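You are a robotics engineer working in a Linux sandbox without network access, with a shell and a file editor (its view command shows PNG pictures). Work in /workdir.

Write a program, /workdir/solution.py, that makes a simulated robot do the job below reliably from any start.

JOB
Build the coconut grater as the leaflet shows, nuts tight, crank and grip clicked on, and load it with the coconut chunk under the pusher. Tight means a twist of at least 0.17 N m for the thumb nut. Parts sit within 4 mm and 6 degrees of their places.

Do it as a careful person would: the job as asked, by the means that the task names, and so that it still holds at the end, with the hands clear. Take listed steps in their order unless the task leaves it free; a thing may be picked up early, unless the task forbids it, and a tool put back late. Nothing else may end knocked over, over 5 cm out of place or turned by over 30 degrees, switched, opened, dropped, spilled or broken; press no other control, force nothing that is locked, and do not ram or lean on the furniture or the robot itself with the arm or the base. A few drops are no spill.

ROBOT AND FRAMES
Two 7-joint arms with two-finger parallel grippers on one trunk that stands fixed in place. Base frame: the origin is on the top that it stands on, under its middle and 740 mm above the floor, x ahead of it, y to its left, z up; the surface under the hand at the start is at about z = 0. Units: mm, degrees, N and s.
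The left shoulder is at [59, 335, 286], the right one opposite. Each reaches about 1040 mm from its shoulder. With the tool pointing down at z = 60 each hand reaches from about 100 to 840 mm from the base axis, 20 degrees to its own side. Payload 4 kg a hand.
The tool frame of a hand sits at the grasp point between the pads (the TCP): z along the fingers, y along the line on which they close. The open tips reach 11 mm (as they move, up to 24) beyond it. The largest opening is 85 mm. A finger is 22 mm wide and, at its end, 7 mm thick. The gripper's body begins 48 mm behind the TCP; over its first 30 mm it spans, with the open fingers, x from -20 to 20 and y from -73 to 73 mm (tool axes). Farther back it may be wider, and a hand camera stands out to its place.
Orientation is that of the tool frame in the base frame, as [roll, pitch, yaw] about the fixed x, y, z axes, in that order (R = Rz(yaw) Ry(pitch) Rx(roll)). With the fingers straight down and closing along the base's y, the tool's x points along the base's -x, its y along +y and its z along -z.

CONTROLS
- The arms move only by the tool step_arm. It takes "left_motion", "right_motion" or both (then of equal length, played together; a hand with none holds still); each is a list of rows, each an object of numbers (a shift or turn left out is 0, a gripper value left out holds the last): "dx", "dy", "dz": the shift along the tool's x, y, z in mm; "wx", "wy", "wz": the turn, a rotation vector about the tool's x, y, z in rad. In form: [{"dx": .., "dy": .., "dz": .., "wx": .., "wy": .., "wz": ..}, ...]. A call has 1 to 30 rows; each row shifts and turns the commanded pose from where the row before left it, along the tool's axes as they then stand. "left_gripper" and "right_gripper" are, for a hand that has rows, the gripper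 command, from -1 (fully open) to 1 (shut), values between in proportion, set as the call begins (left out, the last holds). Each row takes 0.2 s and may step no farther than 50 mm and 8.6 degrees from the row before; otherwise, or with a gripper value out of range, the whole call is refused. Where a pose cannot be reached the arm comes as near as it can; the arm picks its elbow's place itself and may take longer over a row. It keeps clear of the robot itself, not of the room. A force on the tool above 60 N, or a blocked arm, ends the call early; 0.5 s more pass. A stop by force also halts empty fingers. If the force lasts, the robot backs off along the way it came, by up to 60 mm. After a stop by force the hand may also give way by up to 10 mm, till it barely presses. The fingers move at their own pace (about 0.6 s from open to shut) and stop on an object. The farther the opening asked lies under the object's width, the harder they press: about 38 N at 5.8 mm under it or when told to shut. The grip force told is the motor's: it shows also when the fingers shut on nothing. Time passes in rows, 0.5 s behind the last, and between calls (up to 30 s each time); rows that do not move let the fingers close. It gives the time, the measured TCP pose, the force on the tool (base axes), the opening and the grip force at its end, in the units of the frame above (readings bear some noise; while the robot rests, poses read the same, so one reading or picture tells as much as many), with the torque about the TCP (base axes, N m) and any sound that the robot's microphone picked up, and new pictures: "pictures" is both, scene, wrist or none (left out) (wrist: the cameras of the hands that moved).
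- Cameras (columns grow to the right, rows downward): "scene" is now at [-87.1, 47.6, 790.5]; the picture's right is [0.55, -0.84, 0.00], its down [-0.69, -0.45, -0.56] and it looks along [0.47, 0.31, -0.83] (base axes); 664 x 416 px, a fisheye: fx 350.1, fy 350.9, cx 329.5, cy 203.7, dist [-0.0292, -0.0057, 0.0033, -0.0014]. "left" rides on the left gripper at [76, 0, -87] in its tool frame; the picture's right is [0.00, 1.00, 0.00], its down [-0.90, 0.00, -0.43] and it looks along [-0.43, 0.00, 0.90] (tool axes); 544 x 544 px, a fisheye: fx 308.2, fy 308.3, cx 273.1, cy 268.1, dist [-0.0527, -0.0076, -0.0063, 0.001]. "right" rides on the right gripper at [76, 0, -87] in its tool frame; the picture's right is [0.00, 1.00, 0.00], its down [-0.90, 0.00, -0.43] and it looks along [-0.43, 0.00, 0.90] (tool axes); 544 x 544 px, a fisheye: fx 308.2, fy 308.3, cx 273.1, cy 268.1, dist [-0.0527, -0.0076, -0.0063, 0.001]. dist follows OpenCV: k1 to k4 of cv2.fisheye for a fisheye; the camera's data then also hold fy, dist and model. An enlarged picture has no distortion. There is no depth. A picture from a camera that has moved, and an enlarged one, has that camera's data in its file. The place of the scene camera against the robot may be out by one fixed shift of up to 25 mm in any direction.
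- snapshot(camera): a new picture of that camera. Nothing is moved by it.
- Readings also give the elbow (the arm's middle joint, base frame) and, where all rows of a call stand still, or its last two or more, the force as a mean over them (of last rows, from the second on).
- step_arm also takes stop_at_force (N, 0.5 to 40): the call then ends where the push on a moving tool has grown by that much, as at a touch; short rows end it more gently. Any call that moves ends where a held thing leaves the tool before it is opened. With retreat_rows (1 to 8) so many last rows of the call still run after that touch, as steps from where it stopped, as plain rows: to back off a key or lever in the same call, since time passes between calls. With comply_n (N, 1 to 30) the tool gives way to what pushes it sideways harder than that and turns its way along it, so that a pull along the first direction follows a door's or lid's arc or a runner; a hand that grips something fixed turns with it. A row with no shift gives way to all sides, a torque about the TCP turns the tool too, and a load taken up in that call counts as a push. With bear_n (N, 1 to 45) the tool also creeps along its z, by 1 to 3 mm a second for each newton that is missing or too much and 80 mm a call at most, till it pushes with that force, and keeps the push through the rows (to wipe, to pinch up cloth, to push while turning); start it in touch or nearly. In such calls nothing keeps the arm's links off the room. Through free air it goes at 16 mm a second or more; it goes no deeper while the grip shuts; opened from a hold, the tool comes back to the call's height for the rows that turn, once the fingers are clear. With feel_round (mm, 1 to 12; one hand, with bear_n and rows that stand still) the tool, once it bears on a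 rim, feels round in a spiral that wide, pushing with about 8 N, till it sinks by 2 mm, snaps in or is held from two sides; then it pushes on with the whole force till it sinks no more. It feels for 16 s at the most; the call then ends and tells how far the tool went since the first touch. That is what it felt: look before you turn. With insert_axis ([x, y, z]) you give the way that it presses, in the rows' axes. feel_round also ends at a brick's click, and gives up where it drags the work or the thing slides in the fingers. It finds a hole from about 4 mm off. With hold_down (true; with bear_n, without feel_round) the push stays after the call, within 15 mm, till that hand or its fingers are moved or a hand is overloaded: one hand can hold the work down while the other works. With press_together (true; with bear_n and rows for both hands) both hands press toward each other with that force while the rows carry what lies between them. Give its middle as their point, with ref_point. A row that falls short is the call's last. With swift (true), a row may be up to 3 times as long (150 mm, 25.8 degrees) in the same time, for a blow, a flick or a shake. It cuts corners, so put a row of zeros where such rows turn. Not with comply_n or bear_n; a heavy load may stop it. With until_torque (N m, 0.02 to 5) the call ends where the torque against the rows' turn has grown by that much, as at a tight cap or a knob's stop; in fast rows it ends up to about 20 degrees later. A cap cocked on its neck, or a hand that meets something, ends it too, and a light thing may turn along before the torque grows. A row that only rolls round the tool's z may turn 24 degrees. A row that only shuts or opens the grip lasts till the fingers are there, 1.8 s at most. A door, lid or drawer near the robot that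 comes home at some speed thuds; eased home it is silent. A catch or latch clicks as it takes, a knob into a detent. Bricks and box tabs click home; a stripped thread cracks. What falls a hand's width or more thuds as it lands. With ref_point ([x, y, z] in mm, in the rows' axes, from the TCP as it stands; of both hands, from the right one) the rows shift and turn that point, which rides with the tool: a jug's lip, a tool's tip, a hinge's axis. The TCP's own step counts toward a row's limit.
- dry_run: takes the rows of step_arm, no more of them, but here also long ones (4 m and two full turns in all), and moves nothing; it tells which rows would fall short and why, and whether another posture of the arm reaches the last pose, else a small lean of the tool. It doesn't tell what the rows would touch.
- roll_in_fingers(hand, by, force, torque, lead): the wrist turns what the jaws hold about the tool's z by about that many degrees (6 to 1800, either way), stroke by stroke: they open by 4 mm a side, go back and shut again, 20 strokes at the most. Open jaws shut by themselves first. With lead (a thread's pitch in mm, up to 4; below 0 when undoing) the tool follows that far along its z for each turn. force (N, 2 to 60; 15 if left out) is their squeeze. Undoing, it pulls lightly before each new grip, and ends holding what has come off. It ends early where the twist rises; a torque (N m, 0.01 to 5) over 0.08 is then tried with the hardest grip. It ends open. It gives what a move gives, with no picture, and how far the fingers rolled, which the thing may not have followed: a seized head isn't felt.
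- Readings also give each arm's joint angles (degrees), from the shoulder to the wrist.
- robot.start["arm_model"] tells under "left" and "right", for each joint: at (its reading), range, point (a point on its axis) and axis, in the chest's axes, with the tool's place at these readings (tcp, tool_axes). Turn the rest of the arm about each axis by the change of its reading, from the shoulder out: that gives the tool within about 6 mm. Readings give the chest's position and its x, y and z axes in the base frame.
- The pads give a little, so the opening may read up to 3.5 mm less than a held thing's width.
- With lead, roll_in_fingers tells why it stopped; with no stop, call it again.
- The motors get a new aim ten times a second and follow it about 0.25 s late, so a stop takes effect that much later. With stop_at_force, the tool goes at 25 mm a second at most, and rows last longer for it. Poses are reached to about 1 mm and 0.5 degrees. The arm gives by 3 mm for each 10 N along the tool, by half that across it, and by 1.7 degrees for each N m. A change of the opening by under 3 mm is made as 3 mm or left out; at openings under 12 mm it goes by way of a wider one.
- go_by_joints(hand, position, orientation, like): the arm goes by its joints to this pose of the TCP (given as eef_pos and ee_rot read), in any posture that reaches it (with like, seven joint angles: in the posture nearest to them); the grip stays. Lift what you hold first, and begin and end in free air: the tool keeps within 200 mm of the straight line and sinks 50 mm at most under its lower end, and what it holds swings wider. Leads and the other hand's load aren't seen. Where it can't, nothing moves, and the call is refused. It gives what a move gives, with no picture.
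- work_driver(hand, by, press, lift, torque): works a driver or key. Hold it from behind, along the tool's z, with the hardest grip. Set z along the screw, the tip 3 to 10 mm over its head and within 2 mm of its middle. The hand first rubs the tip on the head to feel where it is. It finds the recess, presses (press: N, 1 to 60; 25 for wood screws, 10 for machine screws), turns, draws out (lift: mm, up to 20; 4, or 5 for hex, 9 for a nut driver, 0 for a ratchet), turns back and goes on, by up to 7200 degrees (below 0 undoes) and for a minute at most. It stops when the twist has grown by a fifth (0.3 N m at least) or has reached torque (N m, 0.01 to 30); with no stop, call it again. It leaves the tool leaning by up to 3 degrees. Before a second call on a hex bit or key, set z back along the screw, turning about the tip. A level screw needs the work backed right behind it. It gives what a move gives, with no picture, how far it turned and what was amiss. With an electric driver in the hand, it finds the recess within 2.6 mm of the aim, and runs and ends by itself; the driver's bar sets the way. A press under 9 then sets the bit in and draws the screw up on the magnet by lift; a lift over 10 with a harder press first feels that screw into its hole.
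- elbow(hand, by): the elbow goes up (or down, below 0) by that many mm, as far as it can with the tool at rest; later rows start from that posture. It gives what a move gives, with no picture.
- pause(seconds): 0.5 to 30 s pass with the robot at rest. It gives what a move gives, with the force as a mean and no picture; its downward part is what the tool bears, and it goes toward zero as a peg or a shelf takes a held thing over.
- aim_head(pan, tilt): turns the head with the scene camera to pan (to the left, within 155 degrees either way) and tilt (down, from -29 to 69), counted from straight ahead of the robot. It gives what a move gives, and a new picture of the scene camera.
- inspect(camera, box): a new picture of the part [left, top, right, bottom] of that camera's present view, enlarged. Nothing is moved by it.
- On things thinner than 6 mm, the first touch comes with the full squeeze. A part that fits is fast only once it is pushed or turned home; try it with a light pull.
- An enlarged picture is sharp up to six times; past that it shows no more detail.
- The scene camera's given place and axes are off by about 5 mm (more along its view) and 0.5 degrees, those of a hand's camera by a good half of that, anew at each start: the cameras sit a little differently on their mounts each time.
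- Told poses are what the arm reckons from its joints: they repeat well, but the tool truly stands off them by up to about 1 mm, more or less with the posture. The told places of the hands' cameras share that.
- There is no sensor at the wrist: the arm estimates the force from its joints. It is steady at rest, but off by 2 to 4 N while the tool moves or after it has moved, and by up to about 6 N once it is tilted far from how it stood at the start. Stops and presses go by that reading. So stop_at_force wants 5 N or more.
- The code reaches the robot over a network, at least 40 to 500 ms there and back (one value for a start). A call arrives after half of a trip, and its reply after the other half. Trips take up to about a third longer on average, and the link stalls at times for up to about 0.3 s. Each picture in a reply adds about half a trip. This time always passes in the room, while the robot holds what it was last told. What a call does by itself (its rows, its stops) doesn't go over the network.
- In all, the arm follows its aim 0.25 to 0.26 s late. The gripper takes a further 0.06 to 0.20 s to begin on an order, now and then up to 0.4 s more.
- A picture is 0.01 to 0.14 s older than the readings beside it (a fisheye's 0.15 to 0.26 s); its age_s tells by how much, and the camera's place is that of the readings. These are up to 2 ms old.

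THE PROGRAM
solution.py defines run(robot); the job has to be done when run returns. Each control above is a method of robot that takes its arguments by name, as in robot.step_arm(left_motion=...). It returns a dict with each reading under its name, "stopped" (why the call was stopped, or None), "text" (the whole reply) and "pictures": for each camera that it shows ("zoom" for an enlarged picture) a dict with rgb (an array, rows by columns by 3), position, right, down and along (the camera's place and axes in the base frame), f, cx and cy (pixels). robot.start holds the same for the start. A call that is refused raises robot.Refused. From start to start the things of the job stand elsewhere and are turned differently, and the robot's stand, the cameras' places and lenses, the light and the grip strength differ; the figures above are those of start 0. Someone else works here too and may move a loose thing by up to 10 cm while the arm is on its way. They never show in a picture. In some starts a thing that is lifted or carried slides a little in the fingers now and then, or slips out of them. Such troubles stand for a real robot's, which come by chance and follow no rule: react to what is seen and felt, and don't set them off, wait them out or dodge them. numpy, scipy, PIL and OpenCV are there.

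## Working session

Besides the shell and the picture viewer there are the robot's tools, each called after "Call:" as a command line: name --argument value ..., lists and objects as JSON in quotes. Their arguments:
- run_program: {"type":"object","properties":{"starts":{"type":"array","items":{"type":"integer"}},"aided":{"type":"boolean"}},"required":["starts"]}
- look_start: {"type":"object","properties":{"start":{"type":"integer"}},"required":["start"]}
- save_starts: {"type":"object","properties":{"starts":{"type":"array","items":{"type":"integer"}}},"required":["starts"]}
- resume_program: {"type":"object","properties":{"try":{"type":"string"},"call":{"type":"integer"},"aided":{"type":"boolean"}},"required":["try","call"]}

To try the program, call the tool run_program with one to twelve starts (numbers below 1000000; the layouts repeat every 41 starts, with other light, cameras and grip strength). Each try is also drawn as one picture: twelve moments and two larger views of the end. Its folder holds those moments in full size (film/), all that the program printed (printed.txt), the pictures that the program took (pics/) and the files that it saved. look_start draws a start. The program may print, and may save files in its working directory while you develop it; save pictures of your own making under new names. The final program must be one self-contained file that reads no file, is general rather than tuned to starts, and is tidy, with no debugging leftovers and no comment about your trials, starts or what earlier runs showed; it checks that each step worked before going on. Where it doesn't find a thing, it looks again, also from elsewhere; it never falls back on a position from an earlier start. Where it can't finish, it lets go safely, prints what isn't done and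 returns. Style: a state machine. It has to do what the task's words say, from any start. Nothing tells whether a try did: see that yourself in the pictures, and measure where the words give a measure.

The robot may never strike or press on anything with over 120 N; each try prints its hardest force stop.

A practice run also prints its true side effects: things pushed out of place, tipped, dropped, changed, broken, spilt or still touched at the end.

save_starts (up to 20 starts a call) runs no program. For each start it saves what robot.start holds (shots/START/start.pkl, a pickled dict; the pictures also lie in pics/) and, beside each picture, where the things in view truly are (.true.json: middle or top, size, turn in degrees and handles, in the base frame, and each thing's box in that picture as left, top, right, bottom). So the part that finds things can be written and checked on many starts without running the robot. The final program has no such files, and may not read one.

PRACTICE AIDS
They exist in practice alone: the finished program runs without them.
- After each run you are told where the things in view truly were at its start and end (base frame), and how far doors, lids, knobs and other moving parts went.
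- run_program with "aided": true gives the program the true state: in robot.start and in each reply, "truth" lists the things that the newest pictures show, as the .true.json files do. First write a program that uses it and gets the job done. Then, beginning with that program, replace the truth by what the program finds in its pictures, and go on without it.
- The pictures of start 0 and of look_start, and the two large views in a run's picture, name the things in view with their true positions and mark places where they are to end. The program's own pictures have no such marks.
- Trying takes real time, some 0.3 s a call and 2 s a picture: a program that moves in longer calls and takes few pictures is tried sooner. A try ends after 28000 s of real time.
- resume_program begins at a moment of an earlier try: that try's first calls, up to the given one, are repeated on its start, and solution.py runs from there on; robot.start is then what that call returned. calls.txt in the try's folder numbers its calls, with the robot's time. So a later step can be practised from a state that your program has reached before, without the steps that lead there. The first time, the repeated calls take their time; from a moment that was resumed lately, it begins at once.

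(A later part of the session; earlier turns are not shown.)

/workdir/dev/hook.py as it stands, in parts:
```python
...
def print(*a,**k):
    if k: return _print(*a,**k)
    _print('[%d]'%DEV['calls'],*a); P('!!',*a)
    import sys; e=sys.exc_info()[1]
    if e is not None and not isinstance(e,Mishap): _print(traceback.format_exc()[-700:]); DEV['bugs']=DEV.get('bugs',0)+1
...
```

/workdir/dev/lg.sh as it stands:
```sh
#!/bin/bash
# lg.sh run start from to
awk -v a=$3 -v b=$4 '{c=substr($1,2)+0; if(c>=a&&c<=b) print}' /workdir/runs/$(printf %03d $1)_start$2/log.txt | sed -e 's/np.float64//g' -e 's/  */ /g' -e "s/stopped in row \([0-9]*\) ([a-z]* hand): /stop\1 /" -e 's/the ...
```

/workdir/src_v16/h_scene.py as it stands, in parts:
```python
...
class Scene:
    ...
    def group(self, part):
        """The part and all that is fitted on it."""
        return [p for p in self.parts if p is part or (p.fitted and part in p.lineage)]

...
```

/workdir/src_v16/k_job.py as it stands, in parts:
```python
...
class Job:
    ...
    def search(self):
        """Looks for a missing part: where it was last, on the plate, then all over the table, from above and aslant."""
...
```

View /workdir/runs/058_start104/film.png

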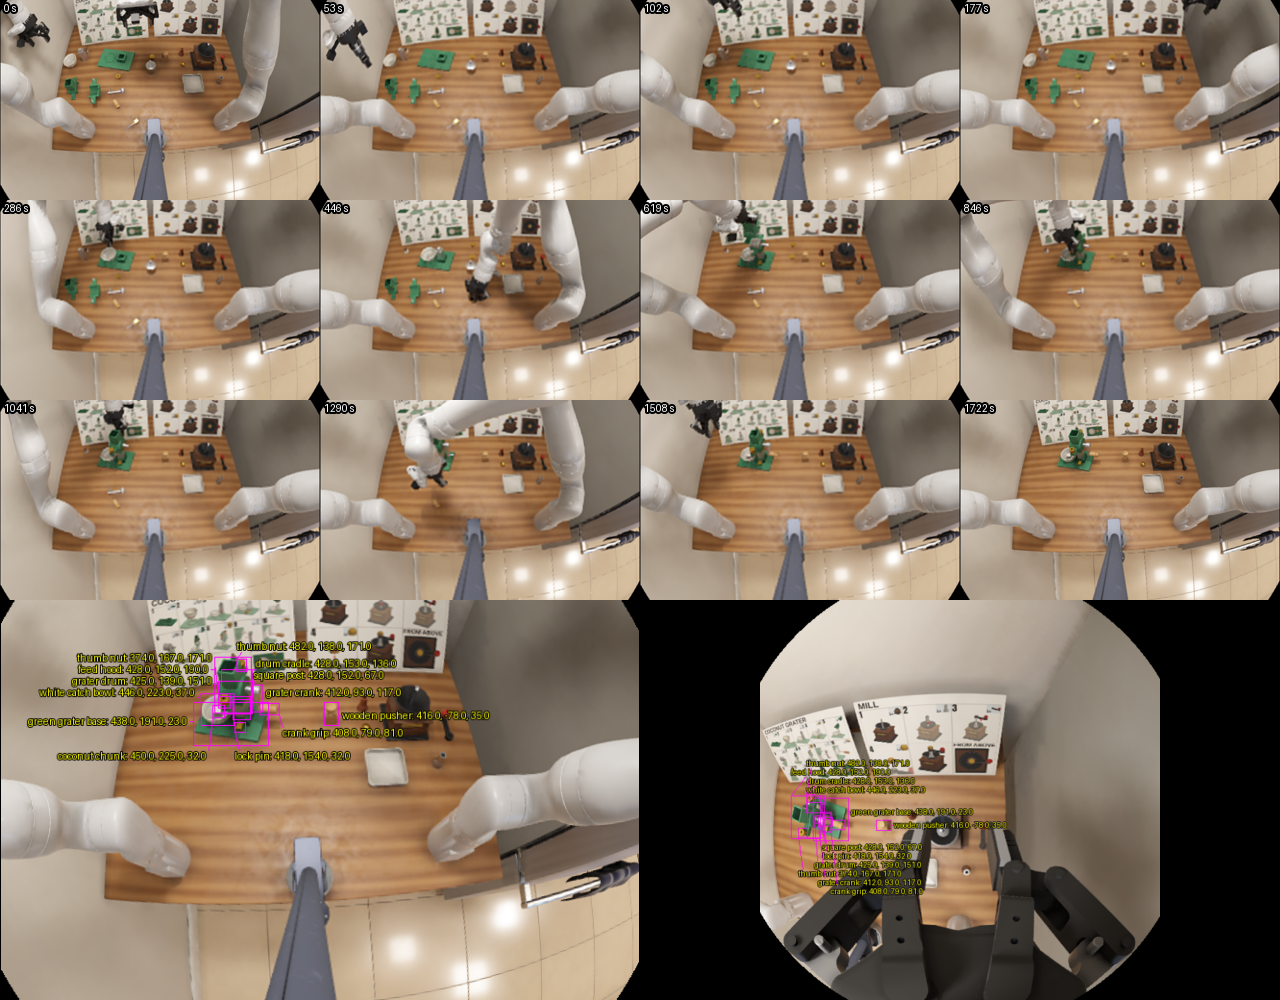

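```bash
cd /workdir && cat src/g_plan.py
```

```text
# ----------------------------------------------------------------------------
# Postures for a path of the tool, and the way from posture to posture.
# ----------------------------------------------------------------------------

@dataclass
class Postures:
    """Postures from which an arm can follow paths: which path, the joints at its ends, the price."""
    path: np.ndarray
    first: np.ndarray
    last: np.ndarray
    price: np.ndarray


def sweep(paths, stride=14.0):
    """Paths (count, keys, 4, 4) with poses added between their keys, which differ little in turn."""
    legs = []
    for k in range(paths.shape[1] - 1):
        A, B = paths[:, k, None], paths[:, k + 1, None]
        count = math.ceil(np.linalg.norm((B - A)[..., :3, 3], axis=-1).max() / stride) + 1
        legs.append(A + np.linspace(0, 1, count)[:, None, None] * (B - A))
    return np.concatenate(legs, 1)


def placed(spheres, tools):
    return spheres[:, :3] @ np.swapaxes(tools[..., :3, :3], -1, -2) + tools[..., None, :3, 3]


def room_for(paths, spheres, solids):
    """The least clearance of spheres that ride along each path."""
    centres = placed(spheres, sweep(paths))
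    return solids.clearance(centres.reshape(-1, len(spheres), 3), spheres[:, 3], 25).reshape(len(paths), -1).min(1)


def above_table(paths, spheres):
    return (placed(spheres, paths)[..., 2] - spheres[:, 3]).min((1, 2))


def arm_clearance(chain, tools, links, solids):
    """How far the links are from the room and the table, and the hand from the upper arm."""
    hand = placed(np.array([(0, 0, -20, 0), (0, 0, -120, 0), (70, 0, -130, 0)]), tools)
    own = np.linalg.norm(hand[:, :, None] - links[:, None, :3], axis=3).min((1, 2)) - 125
    return np.minimum.reduce([solids.clearance(links, chain.radii), (links[..., 2] - chain.radii).min(1), own])


def postures(arm, paths, prices, solids, most):
    """Finds and prices the postures for the cheapest paths."""
    chain, prices = arm.chain, np.where(arm.shuns(paths).any(1), np.inf, prices)
    chosen = np.argsort(prices)[:most]
    chosen = chosen[np.isfinite(prices[chosen])]
    if not len(chosen):
        return Postures(chosen, np.zeros((0, 7)), np.zeros((0, 7)), np.zeros(0))
    index, joints = chain.seeds(paths[chosen, 0])
    path, first, price = chosen[index], None, np.zeros(len(index))
    for k in range(paths.shape[1] if len(path) else 0):
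        joints, arrived, links = chain.track(joints, paths[path, k])
        here = chain.strain(joints) + crowding(arm_clearance(chain, paths[path, k], links, solids) - 8, 45)
        price = np.maximum(price, np.where(arrived & (chain.margin(joints) > 6), here, np.inf))
        first = joints if first is None else first
    good = np.isfinite(price)
    return Postures(path[good], (joints if first is None else first)[good], joints[good], price[good] + prices[path[good]])


def effort(a, b):
    """A price for the joint travel from each of the postures a to each of b."""
    return (np.abs(a[:, None] - b) * (1.0, 1.0, 0.8, 0.8, 0.4, 0.5, 0.25)).sum(2) * 0.3


def room_in(arm, joints, solids):
    """The room that the arm, its hand and its load have in each of the postures, and the tool's poses there."""
    chain, spheres = arm.chain, arm.spheres()
    tools, points, _ = chain.forward(joints)
    centres = placed(spheres, tools)
    return np.minimum.reduce([solids.clearance(centres, spheres[:, 3]), (centres[..., 2] - spheres[:, 3]).min(1),
                              arm_clearance(chain, tools, chain.link_spheres(points), solids)]), tools


def fall_risk(arm, tools):
    """A price for how far the load would fall from these poses of the tool, and how near the table's rear edge."""
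    if not len(arm.load):
        return np.zeros(len(tools))
    centres = placed(arm.load, tools)
    height, depth = (centres[..., 2] - arm.load[:, 3]).min(1), centres[..., 0].min(1)
    return (height / 200) ** 2 + (np.maximum(200 - depth, 0) / 100) ** 2


def least_prices(starts, ends):
    return 1 + 0.3 * np.abs(ends - starts).max(-1)


def leg_prices(arm, starts, ends, solids):
    """Prices moves of the joints from starts to ends; one that the robot would not make directly is barred."""
    lengths = np.abs(ends - starts).max(1)
    count = int(np.clip(lengths.max() * 10, 8, 30))
    shares = np.linspace(0, 1, count)[:, None]
    clearance, tools = room_in(arm, (starts[:, None] + shares * (ends - starts)[:, None]).reshape(-1, 7), solids)
    clearance = clearance.reshape(len(starts), count)
    at_ends = clearance[:, :1] + shares.T * (clearance[:, -1:] - clearance[:, :1])
    needed = np.minimum(at_ends - 5, 20)
    way = tools[:, :3, 3].reshape(len(starts), count, 3)
    stray = np.linalg.norm(way - (way[:, :1] + shares * (way[:, -1:] - way[:, :1])), axis=2).max(1)
    sink = np.minimum(way[:, 0, 2], way[:, -1, 2]) - way[..., 2].min(1)
    price = least_prices(starts, ends) + 6 * (np.maximum(1 - clearance / 50, 0) ** 2).mean(1) \
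        + (lengths + 0.3) * fall_risk(arm, tools).reshape(-1, count).mean(1)
    return np.where((clearance > needed).all(1) & (stray < 170) & (sink < 35), price, np.inf)


def steps_off(tool, length):
    """Poses a short straight way off the tool's: up, back along the fingers, and all round."""
    ways = [Z, -tool[:3, 2]] + [unit(level(angle) + rise * Z) for angle in range(0, 360, 45) for rise in (0, 1)]
    return np.array([moved(tool, length * way) for way in ways])


def forecourts(arm, posture, solids):
    """The few postures close to this one that are easiest to get to and have the most room."""
    ends = steps_off(arm.tool_at(posture), 80)
    starts = np.tile(posture, (len(ends), 1))
    found, arrived, _ = arm.chain.track(starts, ends, 8)
    prices = leg_prices(arm, starts, found, solids) + crowding(room_in(arm, found, solids)[0], 60) - 0.003 * ends[:, 2, 3]
    return found[np.argsort(np.where(arrived, prices, np.inf))[:3]]


def usable(arm, joints, solids):
    """The postures that leave room, or at least as much of it as the arm has at its rest."""
    needed = np.clip(room_in(arm, arm.rest[None], solids)[0] - 3, 0, 15)
    return joints[(arm.chain.margin(joints) > 8) & (room_in(arm, joints, solids)[0] > needed)]


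def waypoints(arm, start, goal, solids):
    """Postures between two others: close to them, in the plane of either, or with the hand raised, lowered or drawn inward."""
    chain = arm.chain
    shares = np.linspace(0, 1, 5)[:, None]
    joints = start + shares * (goal - start)
    tools = chain.forward(joints)[0]
    line = tools[0, :3, 3] + shares * (tools[-1, :3, 3] - tools[0, :3, 3])
    middle = np.tile([360, 0.45 * chain.points[0, 1], 430], (5, 1))
    raised = np.column_stack([line[:, :2], np.maximum(line[:, 2] + 90, 350)])
    places = [raised, (raised + middle) / 2, middle]
    if len(arm.load):
        places += [line, line + 50 * Z] + [line * (1, 1, 0) + 190 * Z + 110 * level(way) for way in range(0, 360, 90)]
    targets = np.tile(tools, (len(places), 1, 1))
    targets[:, :3, 3] = np.concatenate(places)
    found, arrived, _ = chain.track(np.tile(joints, (len(places), 1)), targets, 8)
    planar = [np.where([1, 0, 1, 0, 0, 0, 0], end, joints[2]) for end in (start, goal)]
    return np.concatenate([joints[1:-1], planar, found[arrived], forecourts(arm, start, solids), forecourts(arm, goal, solids)])


def scattered(arm, start, goal, solids):
    """Postures strewn round two others, near and far."""
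    spreads = np.radians(np.geomspace(8, 45, 300))[:, None] * np.random.default_rng(0).normal(size=(300, 7))
    return np.concatenate([usable(arm, posture + spreads, solids)[::2][:70] for posture in (start, goal)])


def cheapest_way(arm, nodes, solids):
    """A cheap way over the postures from the first to the last, or None; the search grows greedier as it goes on."""
    last = len(nodes) - 1
    spent, before, done = np.full(len(nodes), np.inf), np.zeros(len(nodes), int), np.zeros(len(nodes), bool)
    ahead = least_prices(nodes, nodes[last])
    spent[0] = ahead[last] = 0
    for step in range(50):
        hopes = np.where(done, np.inf, spent + max(1, 3 * step - 33) * ahead)
        k = hopes.argmin()
        if k == last or not np.isfinite(hopes[k]):
            break
        done[k] = True
        least = spent[k] + least_prices(nodes, nodes[k])
        live = np.flatnonzero(~done & (least < spent) & (least + ahead < spent[last]))
        if len(live):
            totals = spent[k] + leg_prices(arm, np.tile(nodes[k], (len(live), 1)), nodes[live], solids)
            before[live[totals < spent[live]]] = k
            spent[live] = np.minimum(spent[live], totals)
    if not np.isfinite(spent[last]):
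        return None
    way = [last]
    while way[0]:
        way.insert(0, before[way[0]])
    return nodes[way]


def route(arm, start, goal, solids):
    """The postures by which the arm gets from start to goal, or None."""
    if leg_prices(arm, start[None], goal[None], solids)[0] < 3.2:
        return [goal]
    nodes = usable(arm, waypoints(arm, start, goal, solids), solids)
    way = cheapest_way(arm, np.vstack([goal, nodes, start]), solids)
    if way is None:
        way = cheapest_way(arm, np.vstack([goal, nodes, scattered(arm, start, goal, solids), start]), solids)
    return None if way is None else [*way[-2:0:-1], goal]


def room_toward(arm, ends, solids, begin=0.0):
    """The room that the arm keeps on short straight moves of its tool, from a share of the way on."""
    joints, arrived, links = arm.chain.track(np.tile(arm.joints, (len(ends), 1)), ends, 6)
    paths, spheres = np.stack([arm.tool + begin * (ends - arm.tool), ends], 1), arm.spheres()
    room = np.minimum.reduce([room_for(paths, spheres, solids), above_table(paths, spheres),
                              arm_clearance(arm.chain, ends, links, solids)])
    return np.where(arrived & (arm.chain.margin(joints) > 6), room, -np.inf)


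def peek(arm, part, solids):
    """A pose close by from which the camera sees the host's peg, past the fingers and the part in them."""
    middle = part.host.pose @ shift(*part.peg_middle) @ swing(Z, part.way)
    spots = apply(middle, [12 * level(a) + z * part.travel * Z for a in range(0, 360, 45) for z in (-0.5, 0, 0.5)])
    screens = np.concatenate([arm.screens(), apply(part.held, part.kind.shape.triangles)])
    offsets = np.array([(x, y, 0) for x in (0, -30, -60) for y in (0, 35, -35, 70, -70)])
    tools = np.array([arm.tool @ shift(*offset) for offset in offsets])
    room = room_toward(arm, tools, solids)
    merit = np.where(room >= min(room[0], 8) - 1, -0.001 * np.linalg.norm(offsets, axis=1), -np.inf)
    for k, T in enumerate(tools):
        camera = T @ arm.camera
        ray = middle[:3, 3] - camera[:3, 3]
        merit[k] += unhidden(apply(inverse(T), spots), arm.camera[:3, 3], screens).mean() \
            - 0.003 * angle_between(ray, -Z) - (angle_between(ray, camera[:3, 2]) > 40)
    return tools[merit.argmax()]


def vantages(arm, target, distance, slants):
    """Tool poses from which the camera sees a point clear of the fingers, priced by how far off the slants they are."""
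    ways = [Z] + [apply(turn(level(a), tilt), Z) for tilt in (15, 30, 45, 58) for a in range(0, 360, 30)]
    tools = [tool_pose(target + distance * way, -way, level(roll)) @ turn(X, -19) @ inverse(arm.camera)
             for way in ways for roll in range(0, 360, 45)]
    return np.array(tools), np.repeat([(min(angle_between(way, s) for s in slants) / 15) ** 2 for way in ways], 8)


def arm_solids(arm, *all_joints, margin=0.0):
    """The room that an arm takes up in these postures."""
    chain = arm.chain
    hand = np.array([(0, 0, -5, 36), (0, 34, -62, 40), (0, -34, -62, 40), (0, 0, -115, 52), (0, 0, -160, 52),
                     (85, 0, -104, 32), (64, 0, -158, 52)], float)
    tools, points, _ = chain.forward(np.array(all_joints))
    centres = np.concatenate([chain.link_spheres(points), placed(hand, tools)], 1)
    radii = np.concatenate([chain.radii, hand[:, 3]]) + margin
    return Solids(balls=[np.append(centre, radius) for posture in centres for centre, radius in zip(posture, radii)])
```

```bash
cd /workdir && cat src/c_parts.py
```

```text
# ----------------------------------------------------------------------------
# The gripper and the parts of the kit, each in a frame of its own.
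# ----------------------------------------------------------------------------

OPEN = 85.0


def tip_reach(width):
    """How far beyond the TCP the finger tips are at this opening."""
    return 24.2 - 57.15 * (1 - math.sqrt(1 - ((width / 2 - 6.35) / 57.15) ** 2))


def pads(width, layers=(0.4, 7.1)):
    """The pads, in slabs between these distances from the opening."""
    tip = tip_reach(width)
    side = [(11, tip - 37.6)] + [(6 + 5 * math.cos(a), tip - 5 + 5 * math.sin(a)) for a in np.linspace(0, np.pi / 2, 6)]
    side += [(-x, z) for x, z in side[::-1]]
    faces = [sign * (width / 2 + np.array(pair)) for sign in (1, -1) for pair in zip(layers, layers[1:])]
    return [loft([[(0, inner, tip - 15)] * len(side), [(x, inner, z) for x, z in side],
                  [(x, outer, z) for x, z in side], [(0, outer, tip - 15)] * len(side)]) for inner, outer in faces]


def linkage(width):
    """Triangles round all of the gripper but its pads: what it hides from its own camera."""
    tip, face = tip_reach(width), width / 2
    pieces = [block((-11.5, -42, -100), (11.5, 42, -48))]
    for sign in (1, -1):
        sections = [(8, face + 7, face + 14, tip - 6), (9, face + 7, face + 14, tip - 37),
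                    (15, face - 1, face + 31, tip - 39), (20, 5, 72, -78)]
        rings = [[(x, sign * a, z), (-x, sign * a, z), (-x, sign * b, z), (x, sign * b, z)] for x, a, b, z in sections]
        pieces.append(loft([[np.mean(rings[0], 0)] * 4, *rings, [np.mean(rings[-1], 0)] * 4]))
    return np.concatenate([p.vertices[p.faces] for p in pieces])


def hand_spheres(width):
    """Spheres (x, y, z, radius) in the tool frame that cover the hand, with a little room to spare."""
    tip, face = tip_reach(width), width / 2
    balls = []
    for s in (1, -1):
        balls += [(x, s * (face + 3.5), tip - back, 3.6) for x in (-7.2, 0, 7.2) for back in (3.8, 12, 22, 33)]
        balls += [(0, s * (face + 7), tip - back, 7.5) for back in (13, 22, 32)]
        knuckle, elbow = np.array([face + 21, tip - 46]), np.array([58 + face * 0.1, -72 - face * 0.35])
        for x in (-6, 6):
            balls.append((x, s * (face + 7), tip - 44, 9))
            balls += [(x, s * y, z, 10.5) for y, z in np.linspace(knuckle, elbow, 4)]
        balls += [(0, s * 22, -68, 22), (0, s * 24, -90, 25), (64, s * 24, -158, 28)]
    balls += [(0, 0, -68, 22), (0, 0, -120, 42), (0, 0, -155, 46), (-38, 0, -105, 26),
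              (88, 0, -104, 25), (55, 0, -116, 16), (64, 0, -158, 28)]
    return np.array(balls)


@dataclass
class Grasp:
    """The tool's pose in a part's frame. A grasp that is not for fitting only serves to set the part down.

    settling: how the part has to turn as the fingers shut, if they come askew.
    """
    tool: np.ndarray
    width: float
    opening: float
    cost: float
    fitting: bool = True
    settling: np.ndarray = field(default_factory=lambda: np.eye(4))


def grasps(point, fingers, closing, width, depth, tilts=(0,), spare=14.0, cost=0.0, best_tilt=0.0, side_cost=0.0, fitting=True):
    """Grasps that put a point of the part between the pads, depth mm from their tips.

    The tool is tilted about the closing line, and its camera is on either side, on one of them at an extra cost.
    """
    found = []
    for tilt in tilts:
        z = turn(closing, tilt)[:3, :3] @ fingers
        tip = np.add(point, z * (depth - 6 * abs(math.sin(math.radians(tilt)))))
        for side in (1, -1):
            tool = tool_pose(tip - z * tip_reach(width), z, side * np.cross(closing, z))
            price = cost + (abs(tilt - best_tilt) / 25) ** 1.5 + (side_cost if side > 0 else 0)
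            found.append(Grasp(tool, width, min(width + spare, OPEN), price, fitting))
    return found


def all_round(point, closing, width, depth=7.0, step=22.5, cost=0.0):
    """Grasps for setting a part down, from every side round a closing line."""
    first = unit(np.cross(closing, X if abs(closing[0]) < 0.5 else Y))
    return [grasp for angle in np.arange(0, 360, step) for grasp in
            grasps(point, turn(closing, angle)[:3, :3] @ first, closing, width, depth, cost=cost + 1, fitting=False)]


def shaft_grasps():
    """The drum's shaft, held aslant with a corner of the pads next to the collar."""
    found = []
    for tilt, cost in ((45, 0), (35, 0.6), (55, 0.3), (65, 1.0), (25, 2.0), (75, 2.5), (90, 3.0)):
        z = turn(Y, tilt)[:3, :3] @ -Z
        x = np.cross(Y, z)
        corner = np.array([0, 0, 75.3]) - 6 * x * np.sign(-x[2])
        for side in (1, -1):
            found.append(Grasp(tool_pose(corner + z * (5 - tip_reach(12)), z, side * x), 12, 32, cost))
    return found


def about_z(count):
    return [turn(Z, 360 * k / count) for k in range(count)]


def half_circle(radius, z, side):
    t = np.linspace(0, np.pi, 17)
    return np.stack([radius * np.cos(t), z + side * radius * np.sin(t)], 1)


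def housing(z, side):
    """The half pipe of the cradle or the hood, with its notched end wall."""
    notch = ([(7, z + side * 6.5 * k / 4) for k in range(4)] + [(7 - 14 * k / 8, z + side * 6.5) for k in range(9)]
             + [(-7, z + side * 6.5 * k / 4) for k in (3, 2, 1, 0)])
    rings = [[(-28, *inner), (22, *inner), (22, *edge), (28, *edge), (28, *outer), (-28, *outer)]
             for inner, edge, outer in zip(half_circle(25.7, z, side), notch, half_circle(32, z, side))]
    return loft([[(25, 29, z)] * 6, *rings, [(25, -29, z)] * 6])


def tube(inner, outer, bottom, top, sides):
    return lathe([(inner, bottom), (outer, bottom), (outer, top), (inner, top), (inner, bottom)], sides)


def box(low, high):
    return np.add(high, low) / 2, np.subtract(high, low) / 2, 0.0


def rod(radius, bottom, top, x=0.0, y=0.0):
    return np.array([x, y, (bottom + top) / 2]), np.array([radius, radius, (top - bottom) / 2]), radius


def resting(shape, down):
    """The pose, centred on the origin, in which a shape lies on the table with about that side down."""
    planes = ConvexHull(shape.corners).equations
    plane = planes[(planes[:, :3] @ unit(down)).argmax()]
    T = shift(0, 0, -plane[3]) @ swing(plane[:3], -Z)
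    return moved(T, -apply(T, shape.middle) * (1, 1, 0))


@dataclass(eq=False)
class Kind:
    """A kind of part: its looks, its solids, how it may be held and how it lies on the table.

    paints: (colour, from which z on). downs: the sides that it can lie on, the usual ones first.
    par: the share of its edges that a good picture shows. twin: a turn that looks the same
    from above, and the directions from which it does not. tip: a ball round a slender end that leads the way.
    """
    label: str
    paints: list
    par: float
    shape: Shape
    solids: list
    symmetries: list
    grasps: list
    downs: list
    usual: int = 1
    turned: bool = False
    twin: tuple = None
    tip: tuple = None
    delicate: bool = False

    def __post_init__(self):
        self.rests = [resting(self.shape, down) for down in self.downs]

    @cached_property
    def rough_grasps(self):
        """Grasps for a cornered part: tilted otherwise than the proper ones, or askew."""
        body, found = Solids().add(np.eye(4), self.solids), []
        for grasp in self.grasps:
            pinch, opening = grasp.tool @ shift(0, 0, tip_reach(grasp.width) - 8), min(grasp.opening + 6, OPEN)
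            hand = hand_spheres(opening)
            for pitch in (0, 20, -20):
                tool = pinch @ turn(Y, pitch) @ inverse(pinch) @ grasp.tool
                for yaw, roll in ((0, 0), (20, 0), (-20, 0), (0, 16), (0, -16)):
                    skew = turn(Y, pitch) @ turn(Z, yaw) @ turn(X, roll) @ turn(Y, -pitch)
                    settling = pinch @ skew @ inverse(pinch)
                    proper, rough = body.clearance(placed(hand, np.array([grasp.tool, settling @ tool])), hand[:, 3])
                    if rough > (1 if proper > 0 else proper - 3):
                        found.append(Grasp(tool, grasp.width, opening, grasp.cost + 4 * bool(yaw) + 8 * bool(roll), False, settling))
        return found


def make_kinds():
    both = (1, -1)
    leans = (0, 15, -15, 30, -30, 45, -45)
    ends = [(s, 0, 0.9) for s in both]
    return {
        'base': Kind(
            'base', [('green', 0)], 0.7,
            Shape([replace(block((-95, -60, 0), (95, 60, 16), 3.8), lines=[]), tube(14.6, 21.5, 16, 46, 4).placed(shift(40)),
                   tube(29.1, 31.8, 16, 20, 32).placed(shift(-33)),
                   *(mark((40, s * 21.5, 32), s * Y, 3.5) for s in both)]),
            [box((-95, -60, 0), (95, 60, 16)), box((18.5, -21.5, 16), (61.5, 21.5, 46)), rod(32, 16, 20, -33)],
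            about_z(1), grasps((40, 0, 46), -Z, X, 43, 26, (0, 15, -15)), [-Z]),
        'bowl': Kind(
            'catch bowl', [('white', 0)], 0.6,
            Shape([lathe([(0, 0), (26.4, 0), (26.4, 5), (33, 10), (39, 20), (43.1, 42.7), (40, 42.7),
                          (36, 20.5), (30.5, 11.5), (22.4, 4.8), (0, 4.8)], 40)]),
            [rod(27, 0, 8), rod(39, 8, 22), rod(43.3, 22, 42.5)], about_z(12),
            grasps((39.6, 0, 34.5), turn(Y, 10)[:3, :3] @ -Z, turn(Y, 10)[:3, :3] @ X, 4, 8, leans[:5], spare=18)
            + grasps((0, 0, 0), Z, X, 53, 4.5, spare=16, fitting=False) + grasps((0, 0, 0), Z, X, 53, 9.2, (45,), 16, fitting=False),
            [-Z, Z, (0.84, 0, -0.55)], turned=True),
        'post': Kind(
            'post', [('steel', 0)], 0.85,
            Shape([lathe([(0, 0), (12.5, 0), (13.95, 2), (13.95, 85), (9, 85), (9, 99), (7, 101), (0, 101)], 4),
                   *(mark((0, s * 13.95, 16), s * Y, 4) for s in both)]),
            [box((-14, -14, 0), (14, 14, 85)), box((-9, -9, 85), (9, 9, 101))], about_z(2),
            [g for closing in (X, Y) for g in grasps((0, 0, 74), -Z, closing, 28, 10, leans + (60, -60))
             + all_round((0, 0, 50), closing, 28, step=45)],
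            [-Z, X, Y], twin=(turn(Z, 90), [(a, b, 1.3) for a in both for b in both])),
        'pin': Kind(
            'lock pin', [('steel', -51), ('brass', 0)], 0.75,
            Shape([block((-8.85, -8.85, 0), (8.85, 8.85, 20)), lathe([(0, 0), (2.75, 0), (2.75, -47.6), (1.3, -51.3), (0, -51.3)], 20)]),
            [box((-9, -9, 0), (9, 9, 20)), rod(3, -51, 0)], about_z(4),
            grasps((0, 0, 13.5), -Y, X, 18, 7, (0, 15, 30, 45), best_tilt=20, side_cost=8)
            + all_round((0, 0, 10), X, 18, 5.5),
            [-Y, Z], tip=((0, 0, -47), 10)),
        'cradle': Kind(
            'drum cradle', [('green', 0)], 0.75,
            Shape([housing(49.5, -1), block((-16.6, -16.6, 0), (16.6, 16.6, 21)),
                   *(block((-12.1, min(29 * s, 66.1 * s), 42.3), (12.1, max(29 * s, 66.1 * s), 49.3), 0.8) for s in both),
                   *(lathe([(0, 49.3), (3, 49.3), (3, 68.8), (2, 69.8), (0, 69.8)], 16).placed(shift(0, s * 56)) for s in both)]),
            [box((-28, -32, 18), (28, 32, 49.5)), box((-17, -17, 0), (17, 17, 18)), box((-12, -66, 42), (12, 66, 49.5)),
             *(rod(3, 49, 70, 0, s * 56) for s in both)], about_z(1),
            grasps((0, 0, 49.5), -Z, X, 56, 34.5, spare=16) + grasps((0, 0, 49.5), -Z, X, 56, 36, (15, -15, 28, -28), spare=16)
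            + all_round((0, 0, 26), X, 56, 9, 45) + all_round((0, 0, 9), Y, 33, 6, 45)
            + [g for s in both for g in all_round((0, 42 * s, 46), X, 24, 5, 45, 1)]
            + [g for s in both for angle in (45, 90, 135)
               for g in grasps((0, 56 * s, 60), -Z, level(angle), 6, 7, (0, 30, -30, 45, -45), cost=4, fitting=False)],
            [-Z, *(np.multiply(down, (s, s, 1)) for down in (X, (0, 0.65, -0.76), (0.6, 0, 0.8), (0.84, 0, -0.55)) for s in both)],
            twin=(turn(Z, 180), [(s, 0, 1.5) for s in both])),
        'drum': Kind(
            'grater drum', [('steel', 0)], 0.85,
            Shape([lathe([(0, 0), (25.1, 0), (25.1, 53.1), (6, 53.1), (6, 65.3), (10.6, 65.3), (10.6, 68.8), (6, 68.8),
                          (6, 90.2), (4.3, 92.5), (0, 92.5)])]),
            [rod(25, 0, 53), rod(10.6, 65, 69), rod(6, 53, 92.5)], about_z(24),
            shaft_grasps() + all_round((0, 0, 36), X, 50, step=45), [-Z, X], turned=True),
        'hood': Kind(
            'feed hood', [('green', 0)], 0.72,
            Shape([housing(0, 1), tube(17.2, 20.7, 24, 77.8, 4),
                   *(block((-12.1, min(29 * s, 66.1 * s), 0.2), (12.1, max(29 * s, 66.1 * s), 7.8), 0.8) for s in both),
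                   *(mark((0, s * 56, 7.8), Z, 3.7) for s in both)]),
            [box((-28, -32, 0), (28, 32, 18)), box((-28, -26, 18), (28, 26, 32)), box((-21, -21, 32), (21, 21, 78)),
             box((-12, -66, 0), (12, 66, 8))], about_z(1),
            [g for closing in (X, Y) for g in grasps((0, 0, 62), -Z, closing, 41.5, 12, leans)
             + all_round((0, 0, 52), closing, 41.5, step=45)] + all_round((0, 0, 22), X, 56, 9, 45),
            [-Z, Z, *(np.multiply(down, (s, s, 1)) for down in (X, (0.99, 0, 0.16), (0, 0.84, 0.54)) for s in both)],
            twin=(turn(Z, 180), ends)),
        'nut': Kind(
            'thumb nut', [('brass', 0)], 0.88,
            Shape([lathe([(3.3, 0), (8, 0), (8, 12.8), (12.4, 12.8), (12.4, 23.7), (4.3, 23.7), (3.3, 22.7), (3.3, 0)])]),
            [rod(8, 0, 12.6), rod(12.4, 12.6, 24)], about_z(12),
            grasps((0, 0, 18), -Z, X, 24, 8)[:1] + all_round((0, 0, 18), X, 24, 5)[::2] + all_round((0, 0, 12), Z, 24, 3, 360, 2)
            + grasps((0, 0, 2.8), Z, X, 16, 9.2, (45,), 18, fitting=False),
            [-Z, Z, X, (0.95, 0, -0.32)], turned=True),
        'crank': Kind(
            'crank', [('steel', 0)], 0.68,
            Shape([lathe([(0, 12), (6.2, 12), (6.2, 1.3), (7.8, 0), (11.95, 0), (11.95, 17.3), (11.5, 17.7), (0, 17.7)]),
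                   seam(12, 14.4), block((9, -7.5, 0), (78, 7.5, 9), 1.1),
                   lathe([(0, 9), (3.5, 9), (3.5, 29.4), (2.5, 31.4), (0, 31.4)], 20).placed(shift(69))]),
            [rod(12, 0, 17.7), box((9, -7.5, 0), (78, 7.5, 9)), rod(3.5, 9, 31.5, 69)], about_z(1),
            [g for up in both for g in grasps((0, 0, 21), -up * Y, up * X, 24, 10, (0, 15, 30), best_tilt=15, side_cost=1.5)]
            + all_round((30, 0, 4.5), Z, 9, 5) + all_round((30, 0, 4.5), Y, 15, 3, 45),
            [(0.06, -1, 0), (0.06, 1, 0), -Z, (-0.2, 0, 1)], usual=2),
        'grip': Kind(
            'crank grip', [('wood', 0)], 0.8,
            Shape([lathe([(0, 20), (4.3, 20), (4.3, 1.5), (5.9, 0), (10.1, 0), (10.6, 0.5), (10.6, 25.7), (12.1, 36.2),
                          (9.5, 43.8), (8.3, 45.1), (0, 45.1)]), seam(10.65, 25.7)]),
            [rod(11, 0, 28), rod(12, 28, 45)], about_z(24),
            grasps((0, 0, 14.5), -Y, X, 21, 8.5, (15, 30, 45), best_tilt=30, side_cost=1.5) + all_round((0, 0, 16), X, 21, 6)
            + all_round((0, 0, 22.5), Z, 45, 4, 360, 2),
            [(0, -1, -0.04), -Z, Z], turned=True),
        'chunk': Kind(
            'coconut chunk', [('white', 0), ('brown', 20.7)], 0.88,
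            Shape([block((-11.9, -11.9, 0), (11.9, 11.9, 20.8), 2), block((-11.9, -11.9, 20.8), (11.9, 11.9, 23.6), 1.2)]),
            [box((-12, -12, 0), (12, 12, 24))], about_z(4),
            grasps((0, 0, 23.6), -Z, X, 24, 6.5, leans)[::2] + all_round((0, 0, 12), X, 24, 5)[::2]
            + all_round((0, 0, 12), Z, 24, 5, 360, 1),
            [-Z, X, Z], delicate=True),
        'pusher': Kind(
            'pusher', [('wood', 0)], 0.82,
            Shape([block((-16, -16, 0), (16, 16, 39.8)),
                   lathe([(0, 39.8), (8, 39.8), (8, 51), (14, 54), (14, 64), (8, 69), (0, 69)])]),
            [box((-16, -16, 0), (16, 16, 40)), rod(14, 40, 69)], about_z(4),
            grasps((0, 0, 40), -Z, X, 32, 7.5, leans)[::2] + all_round((0, 0, 24), X, 32)[::2]
            + all_round((0, 0, 34.5), Z, 69, 5, 360, 2),
            [-Z, X, Z]),
    }
```

```bash
cd /workdir && dev/lg.sh 58 100 668 775 150 | grep -v "go \|STEADY\|RECOVER\|CHOOSE\|step left 3\|step right 3" | head -90
```

```text
[668 1383s] step right 9 {'t_force': 10} [400.3, 416.2, 26.5] F [0.2, 2.0, -0.5] w 35.6 0.0 
[669 1385s] LIFT crank grip 
[671 1389s] CARRY crank grip 
[672 1389s] locate grip 0.85 d[0.6 0.2 0.3] r[ 0. -0. 0.3] err[0.3 1.1 0.5] y131.0 t88 #190
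[672 1389s] REFUSED go_by_joints it found no way there; nothing moved right [ 65.1 64.5 -25. 25.5 37.5 68.8 145.7] [ 53. 65. -23. 26. 21. 78. 80.] [46
[683 1418s] locate base 0.84 d[-0.2 -0.7 -0.4] r[-0. 0. -0.] err[-1.6 -0.1 -1.9] y-89.0 t0 #191
[685 1422s] step left 9 {'t_force': 10} [376.5, 162.7, 220.9] F [0.0, -0.2, 1.1] w 62.0 0.1 
[687 1426s] ALIGN crank grip right 1.6 [-0.49, 0.5, -0.71]
[688 1426s] locate grip 0.85 d[ 0.1 -0.3 0. ] r[ 0.3 -0. -0. ] err[-0.2 0.7 0.2] y-35.0 t90 #192
[690 1428s] locate group 0.45 d[ 0.2 0. -0. ] r[0. 0.2 0.8] #193
[690 1428s] locate group 0.48 d[0.1 0.1 0. ] r[-0. -0.3 -0.2] #194
[690 1428s] locate group 0.63 d[-0. -0.4 -0.1] r[0.3 0. 0.2] #195
[690 1428s] swing True -3.4 -27:44 -4:66 -3:67 14:27 19:29 err[-1. -0.4 -2.1] y168.0 t91 #196
[690 1428s] locate crank 0.66 d[ 0.5 0.2 -0.2] r[-0. -0. 0.3] err[-0.8 -0.9 -2.3] y168.0 t91 #197
[690 1428s] locate crank 0.66 d[ 0.2 0. -0.1] r[-0. 0.2 0. ] err[-0.7 -0.9 -2.5] y168.0 t91 #198
[691 1428s] locate crankPEG 0.59 d[0. 0.5 0. ] r[-0. 0.1 0. ] err[-0.7 -0.4 -2.5] y168.0 t91 #199
[692 1431s] INSERT crank grip 
[693 1433s] lag [-1.2 -0. -0.6] 0.1 0.4 deg
[694 1435s] lag [-0.3 -0. -1.3] -24.4 0.4 deg
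[694 1435s] step right 16 {'t_force': 8} [382.8, 60.9, 89.7] F [1.2, 0.5, 0.9] w 20.8 40.7 ['stop7 force
[694 1435s] !! insert: the crank grip stopped 20 mm short of its seat
[696 1440s] step right 14 {'t_force': 25} [419.3, 35.2, 146.8] F [1.9, 0.8, 1.2] w 20.8 41.0 
[699 1448s] step left 22 {'t_force': 25} [374.8, 215.6, 311.5] F [0.4, 0.1, 0.1] w 62.4 0.1 
[699 1448s] CARRY crank grip 
[700 1448s] locate grip 0.86 d[-0.1 0.2 0. ] r[-0. 0. 0.] err[-0.4 0.8 1. ] y-74.0 t90 #200
[707 1461s] locate base 0.97 d[-0.1 0.9 -0.3] r[-0. -0. 0.] err[-1.7 0.8 -2.3] y-89.0 t0 #201
[709 1466s] step left 9 {'t_force': 10} [375.9, 163.5, 219.9] F [0.3, -1.0, 2.1] w 62.4 0.1 
[711 1470s] ALIGN crank grip right 0.3 [-0.49, 0.49, -0.72]
[712 1470s] locate grip 0.86 d[-0. -0.1 0.1] r[-0.4 -0. 0.1] err[-0.4 0.8 0.4] y-123.0 t90 #202
[714 1472s] locate group 0.45 d[-0.1 -0. 0. ] r[-0. -0. -0.3] #203
[714 1472s] locate group 0.46 d[-0.3 -0.2 -0.1] r[ 0.3 -0.2 -0.4] #204
[714 1472s] locate group 0.69 d[-0. -0.1 -0.1] r[0.2 0. 0.1] #205
[714 1472s] swing True -3.6 -26:37 -4:66 -3:65 15:29 18:25 err[-1.8 0.9 -2.7] y167.0 t91 #206
[714 1472s] locate crank 0.70 d[ 0.3 0.2 -0.1] r[ 0.1 -0.5 0.4] err[-1.6 -0.1 -3. ] y167.0 t91 #207
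[714 1472s] locate crank 0.70 d[ 0.1 0. -0.1] r[0. 0.1 0. ] err[-1.6 -0.1 -3. ] y167.0 t91 #208
[715 1472s] locate crankPEG 0.64 d[-0. 1.9 0.5] r[-0. 0.5 0. ] err[-1.9 1.8 -2.6] y167.0 t91 #209
[716 1475s] INSERT crank grip 
[717 1476s] lag [ 0. -0. 0.7] 0.1 0.3 deg
[718 1479s] lag [ 0.6 0. -0.1] -26.0 0.3 deg
[718 1479s] step right 16 {'t_force': 8} [382.5, 61.5, 90.2] F [0.5, 0.7, 3.1] w 20.8 40.9 ['stop7 force
[718 1479s] !! insert: the crank grip stopped 22 mm short of its seat
[719 1480s] step right 2 {'t_force': 25} [381.5, 52.2, 90.2] F [1.8, 1.8, 2.1] w 20.8 40.3 
[720 1483s] step right 14 {'t_force': 25} [418.3, 36.1, 145.1] F [1.4, 1.2, -0.7] w 20.8 40.7 
[723 1491s] step left 21 {'t_force': 25} [374.7, 214.4, 312.1] F [-0.1, -2.8, -1.3] w 62.4 0.0 
[723 1491s] CARRY crank grip 
[724 1491s] locate grip 0.85 d[-0.3 -0.3 -0. ] r[ 0.4 0. -0.2] err[-0.7 0.8 0.5] y-97.0 t91 #210
[731 1504s] locate base 0.95 d[-0. -0.1 -0.1] r[ 0. 0. -0.] err[-1.7 0.7 -2.3] y-89.0 t0 #211
[733 1509s] step left 9 {'t_force': 10} [376.0, 163.6, 220.0] F [1.6, 0.3, 2.2] w 62.4 0.1 
[735 1513s] ALIGN crank grip right 0.3 [-0.49, 0.49, -0.72]
[736 1513s] locate grip 0.87 d[ 0.5 0.1 -0.1] r[ 0.1 -0. 0. ] err[0.5 0. 0.6] y-106.0 t91 #212
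[738 1515s] locate group 0.41 d[ 0.2 0.1 -0. ] r[-0.1 0.2 0.6] #213
[738 1515s] locate group 0.52 d[0.3 0.2 0. ] r[-0.1 -0.3 -0.4] #214
[738 1515s] locate group 0.67 d[ 0. 0.3 -0. ] r[0.1 0. 0.1] #215
[738 1515s] swing True -3.3 -26:39 -3:68 -3:66 14:29 21:36 err[-1.3 0.9 -1.7] y165.0 t91 #216
[738 1515s] locate crank 0.68 d[ 0.2 0.2 -0.1] r[ 0.2 -0.3 0.3] err[-1.1 -0.3 -2.2] y165.0 t91 #217
[738 1515s] locate crank 0.68 d[ 0. -0. -0.2] r[ 0. -0. 0.] err[-1.1 -0.3 -2.4] y165.0 t91 #218
[739 1515s] locate crankPEG 0.64 d[-0.1 1.5 0.4] r[-0. 0.3 0. ] err[-1.3 1.2 -2. ] y164.0 t91 #219
[740 1518s] INSERT crank grip 
[741 1520s] lag [-0.9 -0. 0.5] 0.2 0.4 deg
[742 1522s] lag [-0.1 -0. 0. ] -27.1 0.4 deg
[742 1522s] step right 16 {'t_force': 8} [381.6, 61.0, 90.4] F [1.5, 0.0, 2.4] w 20.8 40.5 ['stop7 force
[742 1522s] !! insert: the crank grip stopped 23 mm short of its seat
[743 1523s] step right 2 {'t_force': 25} [381.1, 53.0, 91.4] F [1.5, 1.4, 0.9] w 20.8 40.7 
[744 1526s] step right 14 {'t_force': 25} [417.4, 38.2, 145.8] F [1.1, -0.8, -0.2] w 20.8 41.3 
[747 1535s] step left 22 {'t_force': 25} [375.0, 216.2, 310.9] F [0.0, -1.2, -0.7] w 62.4 0.1 
[747 1535s] CARRY crank grip 
[748 1535s] locate grip 0.85 d[0. 0.2 0. ] r[-0.2 0. -0. ] err[0.3 0.6 0.7] y162.0 t90 #220
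[755 1548s] locate base 0.93 d[-0.1 -0.2 0. ] r[ 0. -0. -0.] err[-1.7 0.5 -2.3] y-89.0 t0 #221
[757 1553s] step left 9 {'t_force': 10} [375.9, 163.6, 219.9] F [0.6, -0.2, 2.7] w 62.4 0.1 
[759 1557s] ALIGN crank grip right 0.3 [-0.48, 0.49, -0.72]
[760 1557s] locate grip 0.85 d[-0.3 -0.1 -0.2] r[ 0.2 -0. 0.1] err[-0.4 0.3 0. ] y-162.0 t90 #222
[762 1559s] locate group 0.43 d[ 0.2 0. -0. ] r[-0. 0.2 0.3] #223
[762 1559s] locate group 0.52 d[ 0.3 0.1 -0. ] r[ 0.2 -0.4 0.4] #224
[762 1559s] locate group 0.65 d[0. 0.6 0.1] r[0.1 0. 0. ] #225
[762 1559s] swing True -2.8 -27:42 -3:69 -3:67 20:41 20:39 err[-0.8 0.8 -1.8] y159.0 t91 #226
[762 1559s] locate crank 0.68 d[ 0. 0. -0.1] r[ 0.1 -0.2 0.5] err[-0.5 -0.7 -2.6] y159.0 t91 #227
[762 1559s] locate crank 0.67 d[-0. 0. -0.1] r[0. 0. 0.] err[-0.5 -0.7 -2.6] y159.0 t91 #228
[763 1559s] locate crankPEG 0.68 d[-0.1 2. 0.5] r[-0. 0.2 0. ] err[-0.7 1.3 -2.1] y159.0 t91 #229
[764 1562s] INSERT crank grip 
[765 1564s] lag [-0. -0. 0.8] 0.3 0.2 deg
[766 1568s] lag [-0.4 -0. 1.3] -5.3 0.3 deg
[766 1568s] step right 16 {'t_force': 8} [383.8, 82.9, 94.1] F [0.4, -1.0, 4.2] w 20.8 40.5 ['stop16 force
[766 1568s] CLICK crank grip 
[767 1569s] step right 4 {} [384.1, 83.6, 94.3] F [1.9, -5.4, 5.2] w 20.8 40.6 
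[768 1570s] step right 4 {} [384.4, 84.9, 94.1] F [0.8, -8.3, 5.6] w 20.8 40.9 
[769 1572s] step right 4 {} [384.4, 86.2, 94.4] F [2.5, -11.7, 5.4] w 20.8 40.7 
[770 1575s] step right 13 {} [384.7, 88.2, 93.7] F [2.8, -11.0, 7.4] w 20.8 40.7 ['heard: snap']
[771 1577s] step right 5 {} [384.3, 85.2, 93.8] F [2.6, 1.7, 7.0] w 20.8 40.7 
[772 1579s] step right 7 {'t_force': 35} [385.6, 85.9, 93.8] F [-0.6, 0.5, 7.2] w 20.8 40.2 
[773 1580s] step right 2 {} [385.9, 85.9, 93.7] F [0.0, 0.7, 7.2] w 20.8 40.5 
```

```bash
cd /workdir && cat > dev/t78.py <<'EOF'
import glob,re,sys,numpy as np
for d in sorted(sum([glob.glob(f'/workdir/runs/{r}_start*') for r in sys.argv[1:]],[])):
    out=[];arm='?';state=''
    for l in open(d+'/log.txt'):
        m=re.search(r'\] (ALIGN|GRASP) (.*?) (left|right)',l)
        if m: arm=m.group(3)[0]
        m=re.search(r's\] ([A-Z_]+) ',l)
        if m: state=m.group(1)
        m=re.search(r'locate base (\S+) .*err\[(.*?)\]',l)
        if m and state in('ALIGN','STEADY'):
            e=[float(x) for x in m.group(2).split()]
            out.append(('%s%.1f'%(arm if state=='ALIGN' else 'h',e[2])))
        m=re.search(r'insert: the (.*?) stopped (\d+)',l)
        if m: out.append('<%s%s>'%(m.group(1).split()[-1],m.group(2)))
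    print(d[-12:].split('start')[1],' '.join(out))
EOF
python3 dev/t78.py 056 058
```

```text
107 l-0.7 l-0.6 l-0.2 l-0.2 l-0.2 l-0.3 l-0.5 l-0.5 l-0.3 l-0.5 l-0.6 h-0.6 h-0.8 l-0.7 l-1.0
82 l-0.5 l-0.5 l-0.3 l-0.2 r0.4 r0.5 r0.5 r0.5 l0.3 l0.1 l-0.1 h-0.5 <crank10> h-0.8 h-1.0 h-1.3 l-1.2 l-0.9
83 l0.0 l0.0 l-0.2 l-0.2 r0.1 r0.1 r0.3 r0.1 r-0.0 l-0.3 l0.1 h-0.2 h-0.5 r-0.7
84 r0.3 r0.4 r0.5 r0.5 r0.5 r0.5 r0.2 r0.1 r0.1 r0.3 r0.2 h-0.2 h-0.8 l-0.6 l-0.7
86 l-0.5 l-0.4 l-0.1 l0.0 r0.5 r0.5 r0.1 r0.1 l0.1 l0.2 r0.0 h-0.3 h-0.5 h-0.6 l-0.5 l-0.5
88 l-0.6 l-0.5 l-0.4 l-0.4 r-0.3 r-0.4 l-0.4 l-0.5 l-0.6 r-0.3 l-0.4 h-0.7 h-1.0 l-1.2 l-1.1
89 l-0.5 l-0.4 l-0.3 l-0.2 l-0.4 l-0.4 l-0.2 l-0.3 l-0.5 l-0.5 <nut9> l-0.3 l-0.5 h-0.8 h-1.0 h-1.2 l-1.1 l-1.0
90 l-0.3 l-0.3 l-0.1 l-0.1 l0.1 l0.2 r-0.1 r-0.4 r-0.6 r-0.1 r-0.3 h-0.7 h-0.9 l-1.0 l-1.2
91 r-0.6 r-0.7 r-0.5 r-0.4 r0.2 r0.3 r0.2 <cradle13> r0.1 <cradle14> r0.0 r0.0 l-0.0 l0.1 l-0.4 h-0.6 h-0.7 l-0.8 l-0.7
93 l-0.3 l-0.3 l-0.8 l-0.9 r-0.6 r-0.6 l-0.4 l-0.4 l-0.6 l-0.5 l-0.7 h-1.1 h-1.3 h-1.5 <grip20> h-1.7 <grip19> h-1.7 <grip23> h-1.8 r-1.5 r-1.0
94 l-0.8 l-0.8 r-1.0 r-1.1 r-0.7 r-0.7 l-0.6 r-0.5 l-0.8 l-0.9 <nut8> l-0.8 r-0.9 h-1.3 h-1.8 r-1.6 r-1.5
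96 l-0.1 l0.1 l0.2 l0.1 l0.4 l0.4 l0.0 r-0.1 r-0.3 r-0.4 l-0.6 h-0.5 h-0.5 h-0.5 r-0.6 r-0.4
100 l-0.3 l-0.4 l-0.8 l-0.8 r-0.3 r-0.3 l-0.6 l-0.6 r-0.8 r-0.4 r-0.6 h-1.0 h-1.5 h-1.9 <grip20> h-2.3 <grip22> h-2.3 <grip23> h-2.3 l-2.1 l-1.9
101 r-0.7 r-0.7 r-0.8 r-0.9 l-0.5 l-0.4 l-0.0 l-0.0 r-0.1 r-0.3 r-0.5 h-0.9 h-1.3 r-1.3 r-1.3
102 l-0.2 l-0.0 l0.1 l0.2 r0.0 r-0.0 r0.0 r0.1 l0.1 r-0.0 r-0.4 h-0.6 h-0.6 h-0.5 l-0.6 l-0.5
103 l-0.3 l-0.3 l-0.2 l-0.2 r-0.2 r-0.3 r-0.5 r-0.2 r-0.4 r-0.3 r-0.6 h-0.9 h-1.2 r-0.9 r-1.0
104 l-0.4 l-0.4 l-0.4 l-0.4 <post30> l-0.2 l-0.2 r0.2 r0.2 r0.3 r-0.0 l-0.0 <hood20> l0.0 l0.1 l-0.1 h-0.4 h-0.5
105 l-0.0 l0.1 l0.2 l0.1 r-0.0 r0.0 l-0.1 l-0.0 l-0.3 r-0.4 l-0.4 h-0.7 h-1.0 h-1.2 l-0.8 l-0.7
106 l-0.1 l0.0 l0.4 l0.4 r0.5 r0.6 <pin48> r-0.7 r-0.8 l-0.7 r-0.5 l-0.6 r-0.3 r-0.1 h-0.4 h-0.6 l-0.4 l-0.7
108 l-0.0 l-0.0 r-0.3 r-0.3 r0.3 r0.3 r-0.0 r0.4 l0.4 l0.1 l-0.2 h-0.6 h-1.0 r-0.8 r-0.8
109 l-0.6 l-0.4 l-0.4 l-0.3 r-0.1 r0.0 r-0.2 r-0.4 l-0.6 l-0.4 <nut8> l-0.4 <nut9> l-0.4 l-0.4 h-0.8 h-1.1 l-1.2 l-1.0
112 l-0.1 l0.0 l-0.4 l-0.5 <post29> l-0.5 l-0.6 l-0.2 l-0.2 l-0.3 l-0.3 l-0.3 l-0.6 r-0.6 h-0.9 h-0.9 r-1.1 r-1.1
98 l-0.3 l-0.1 l-0.2 l-0.2 r0.5 r0.7 l0.5 l-0.1 l-0.2 l-0.4 l-0.7 h-1.1 h-1.4 l-1.1 l-1.1
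99 l-0.5 l-0.4 l-0.6 l-0.7 r-0.1 r0.0 r0.1 r0.1 l-0.1 l-0.3 r-0.2 h-0.6 h-1.0 h-1.3 r-1.0 r-0.9
```

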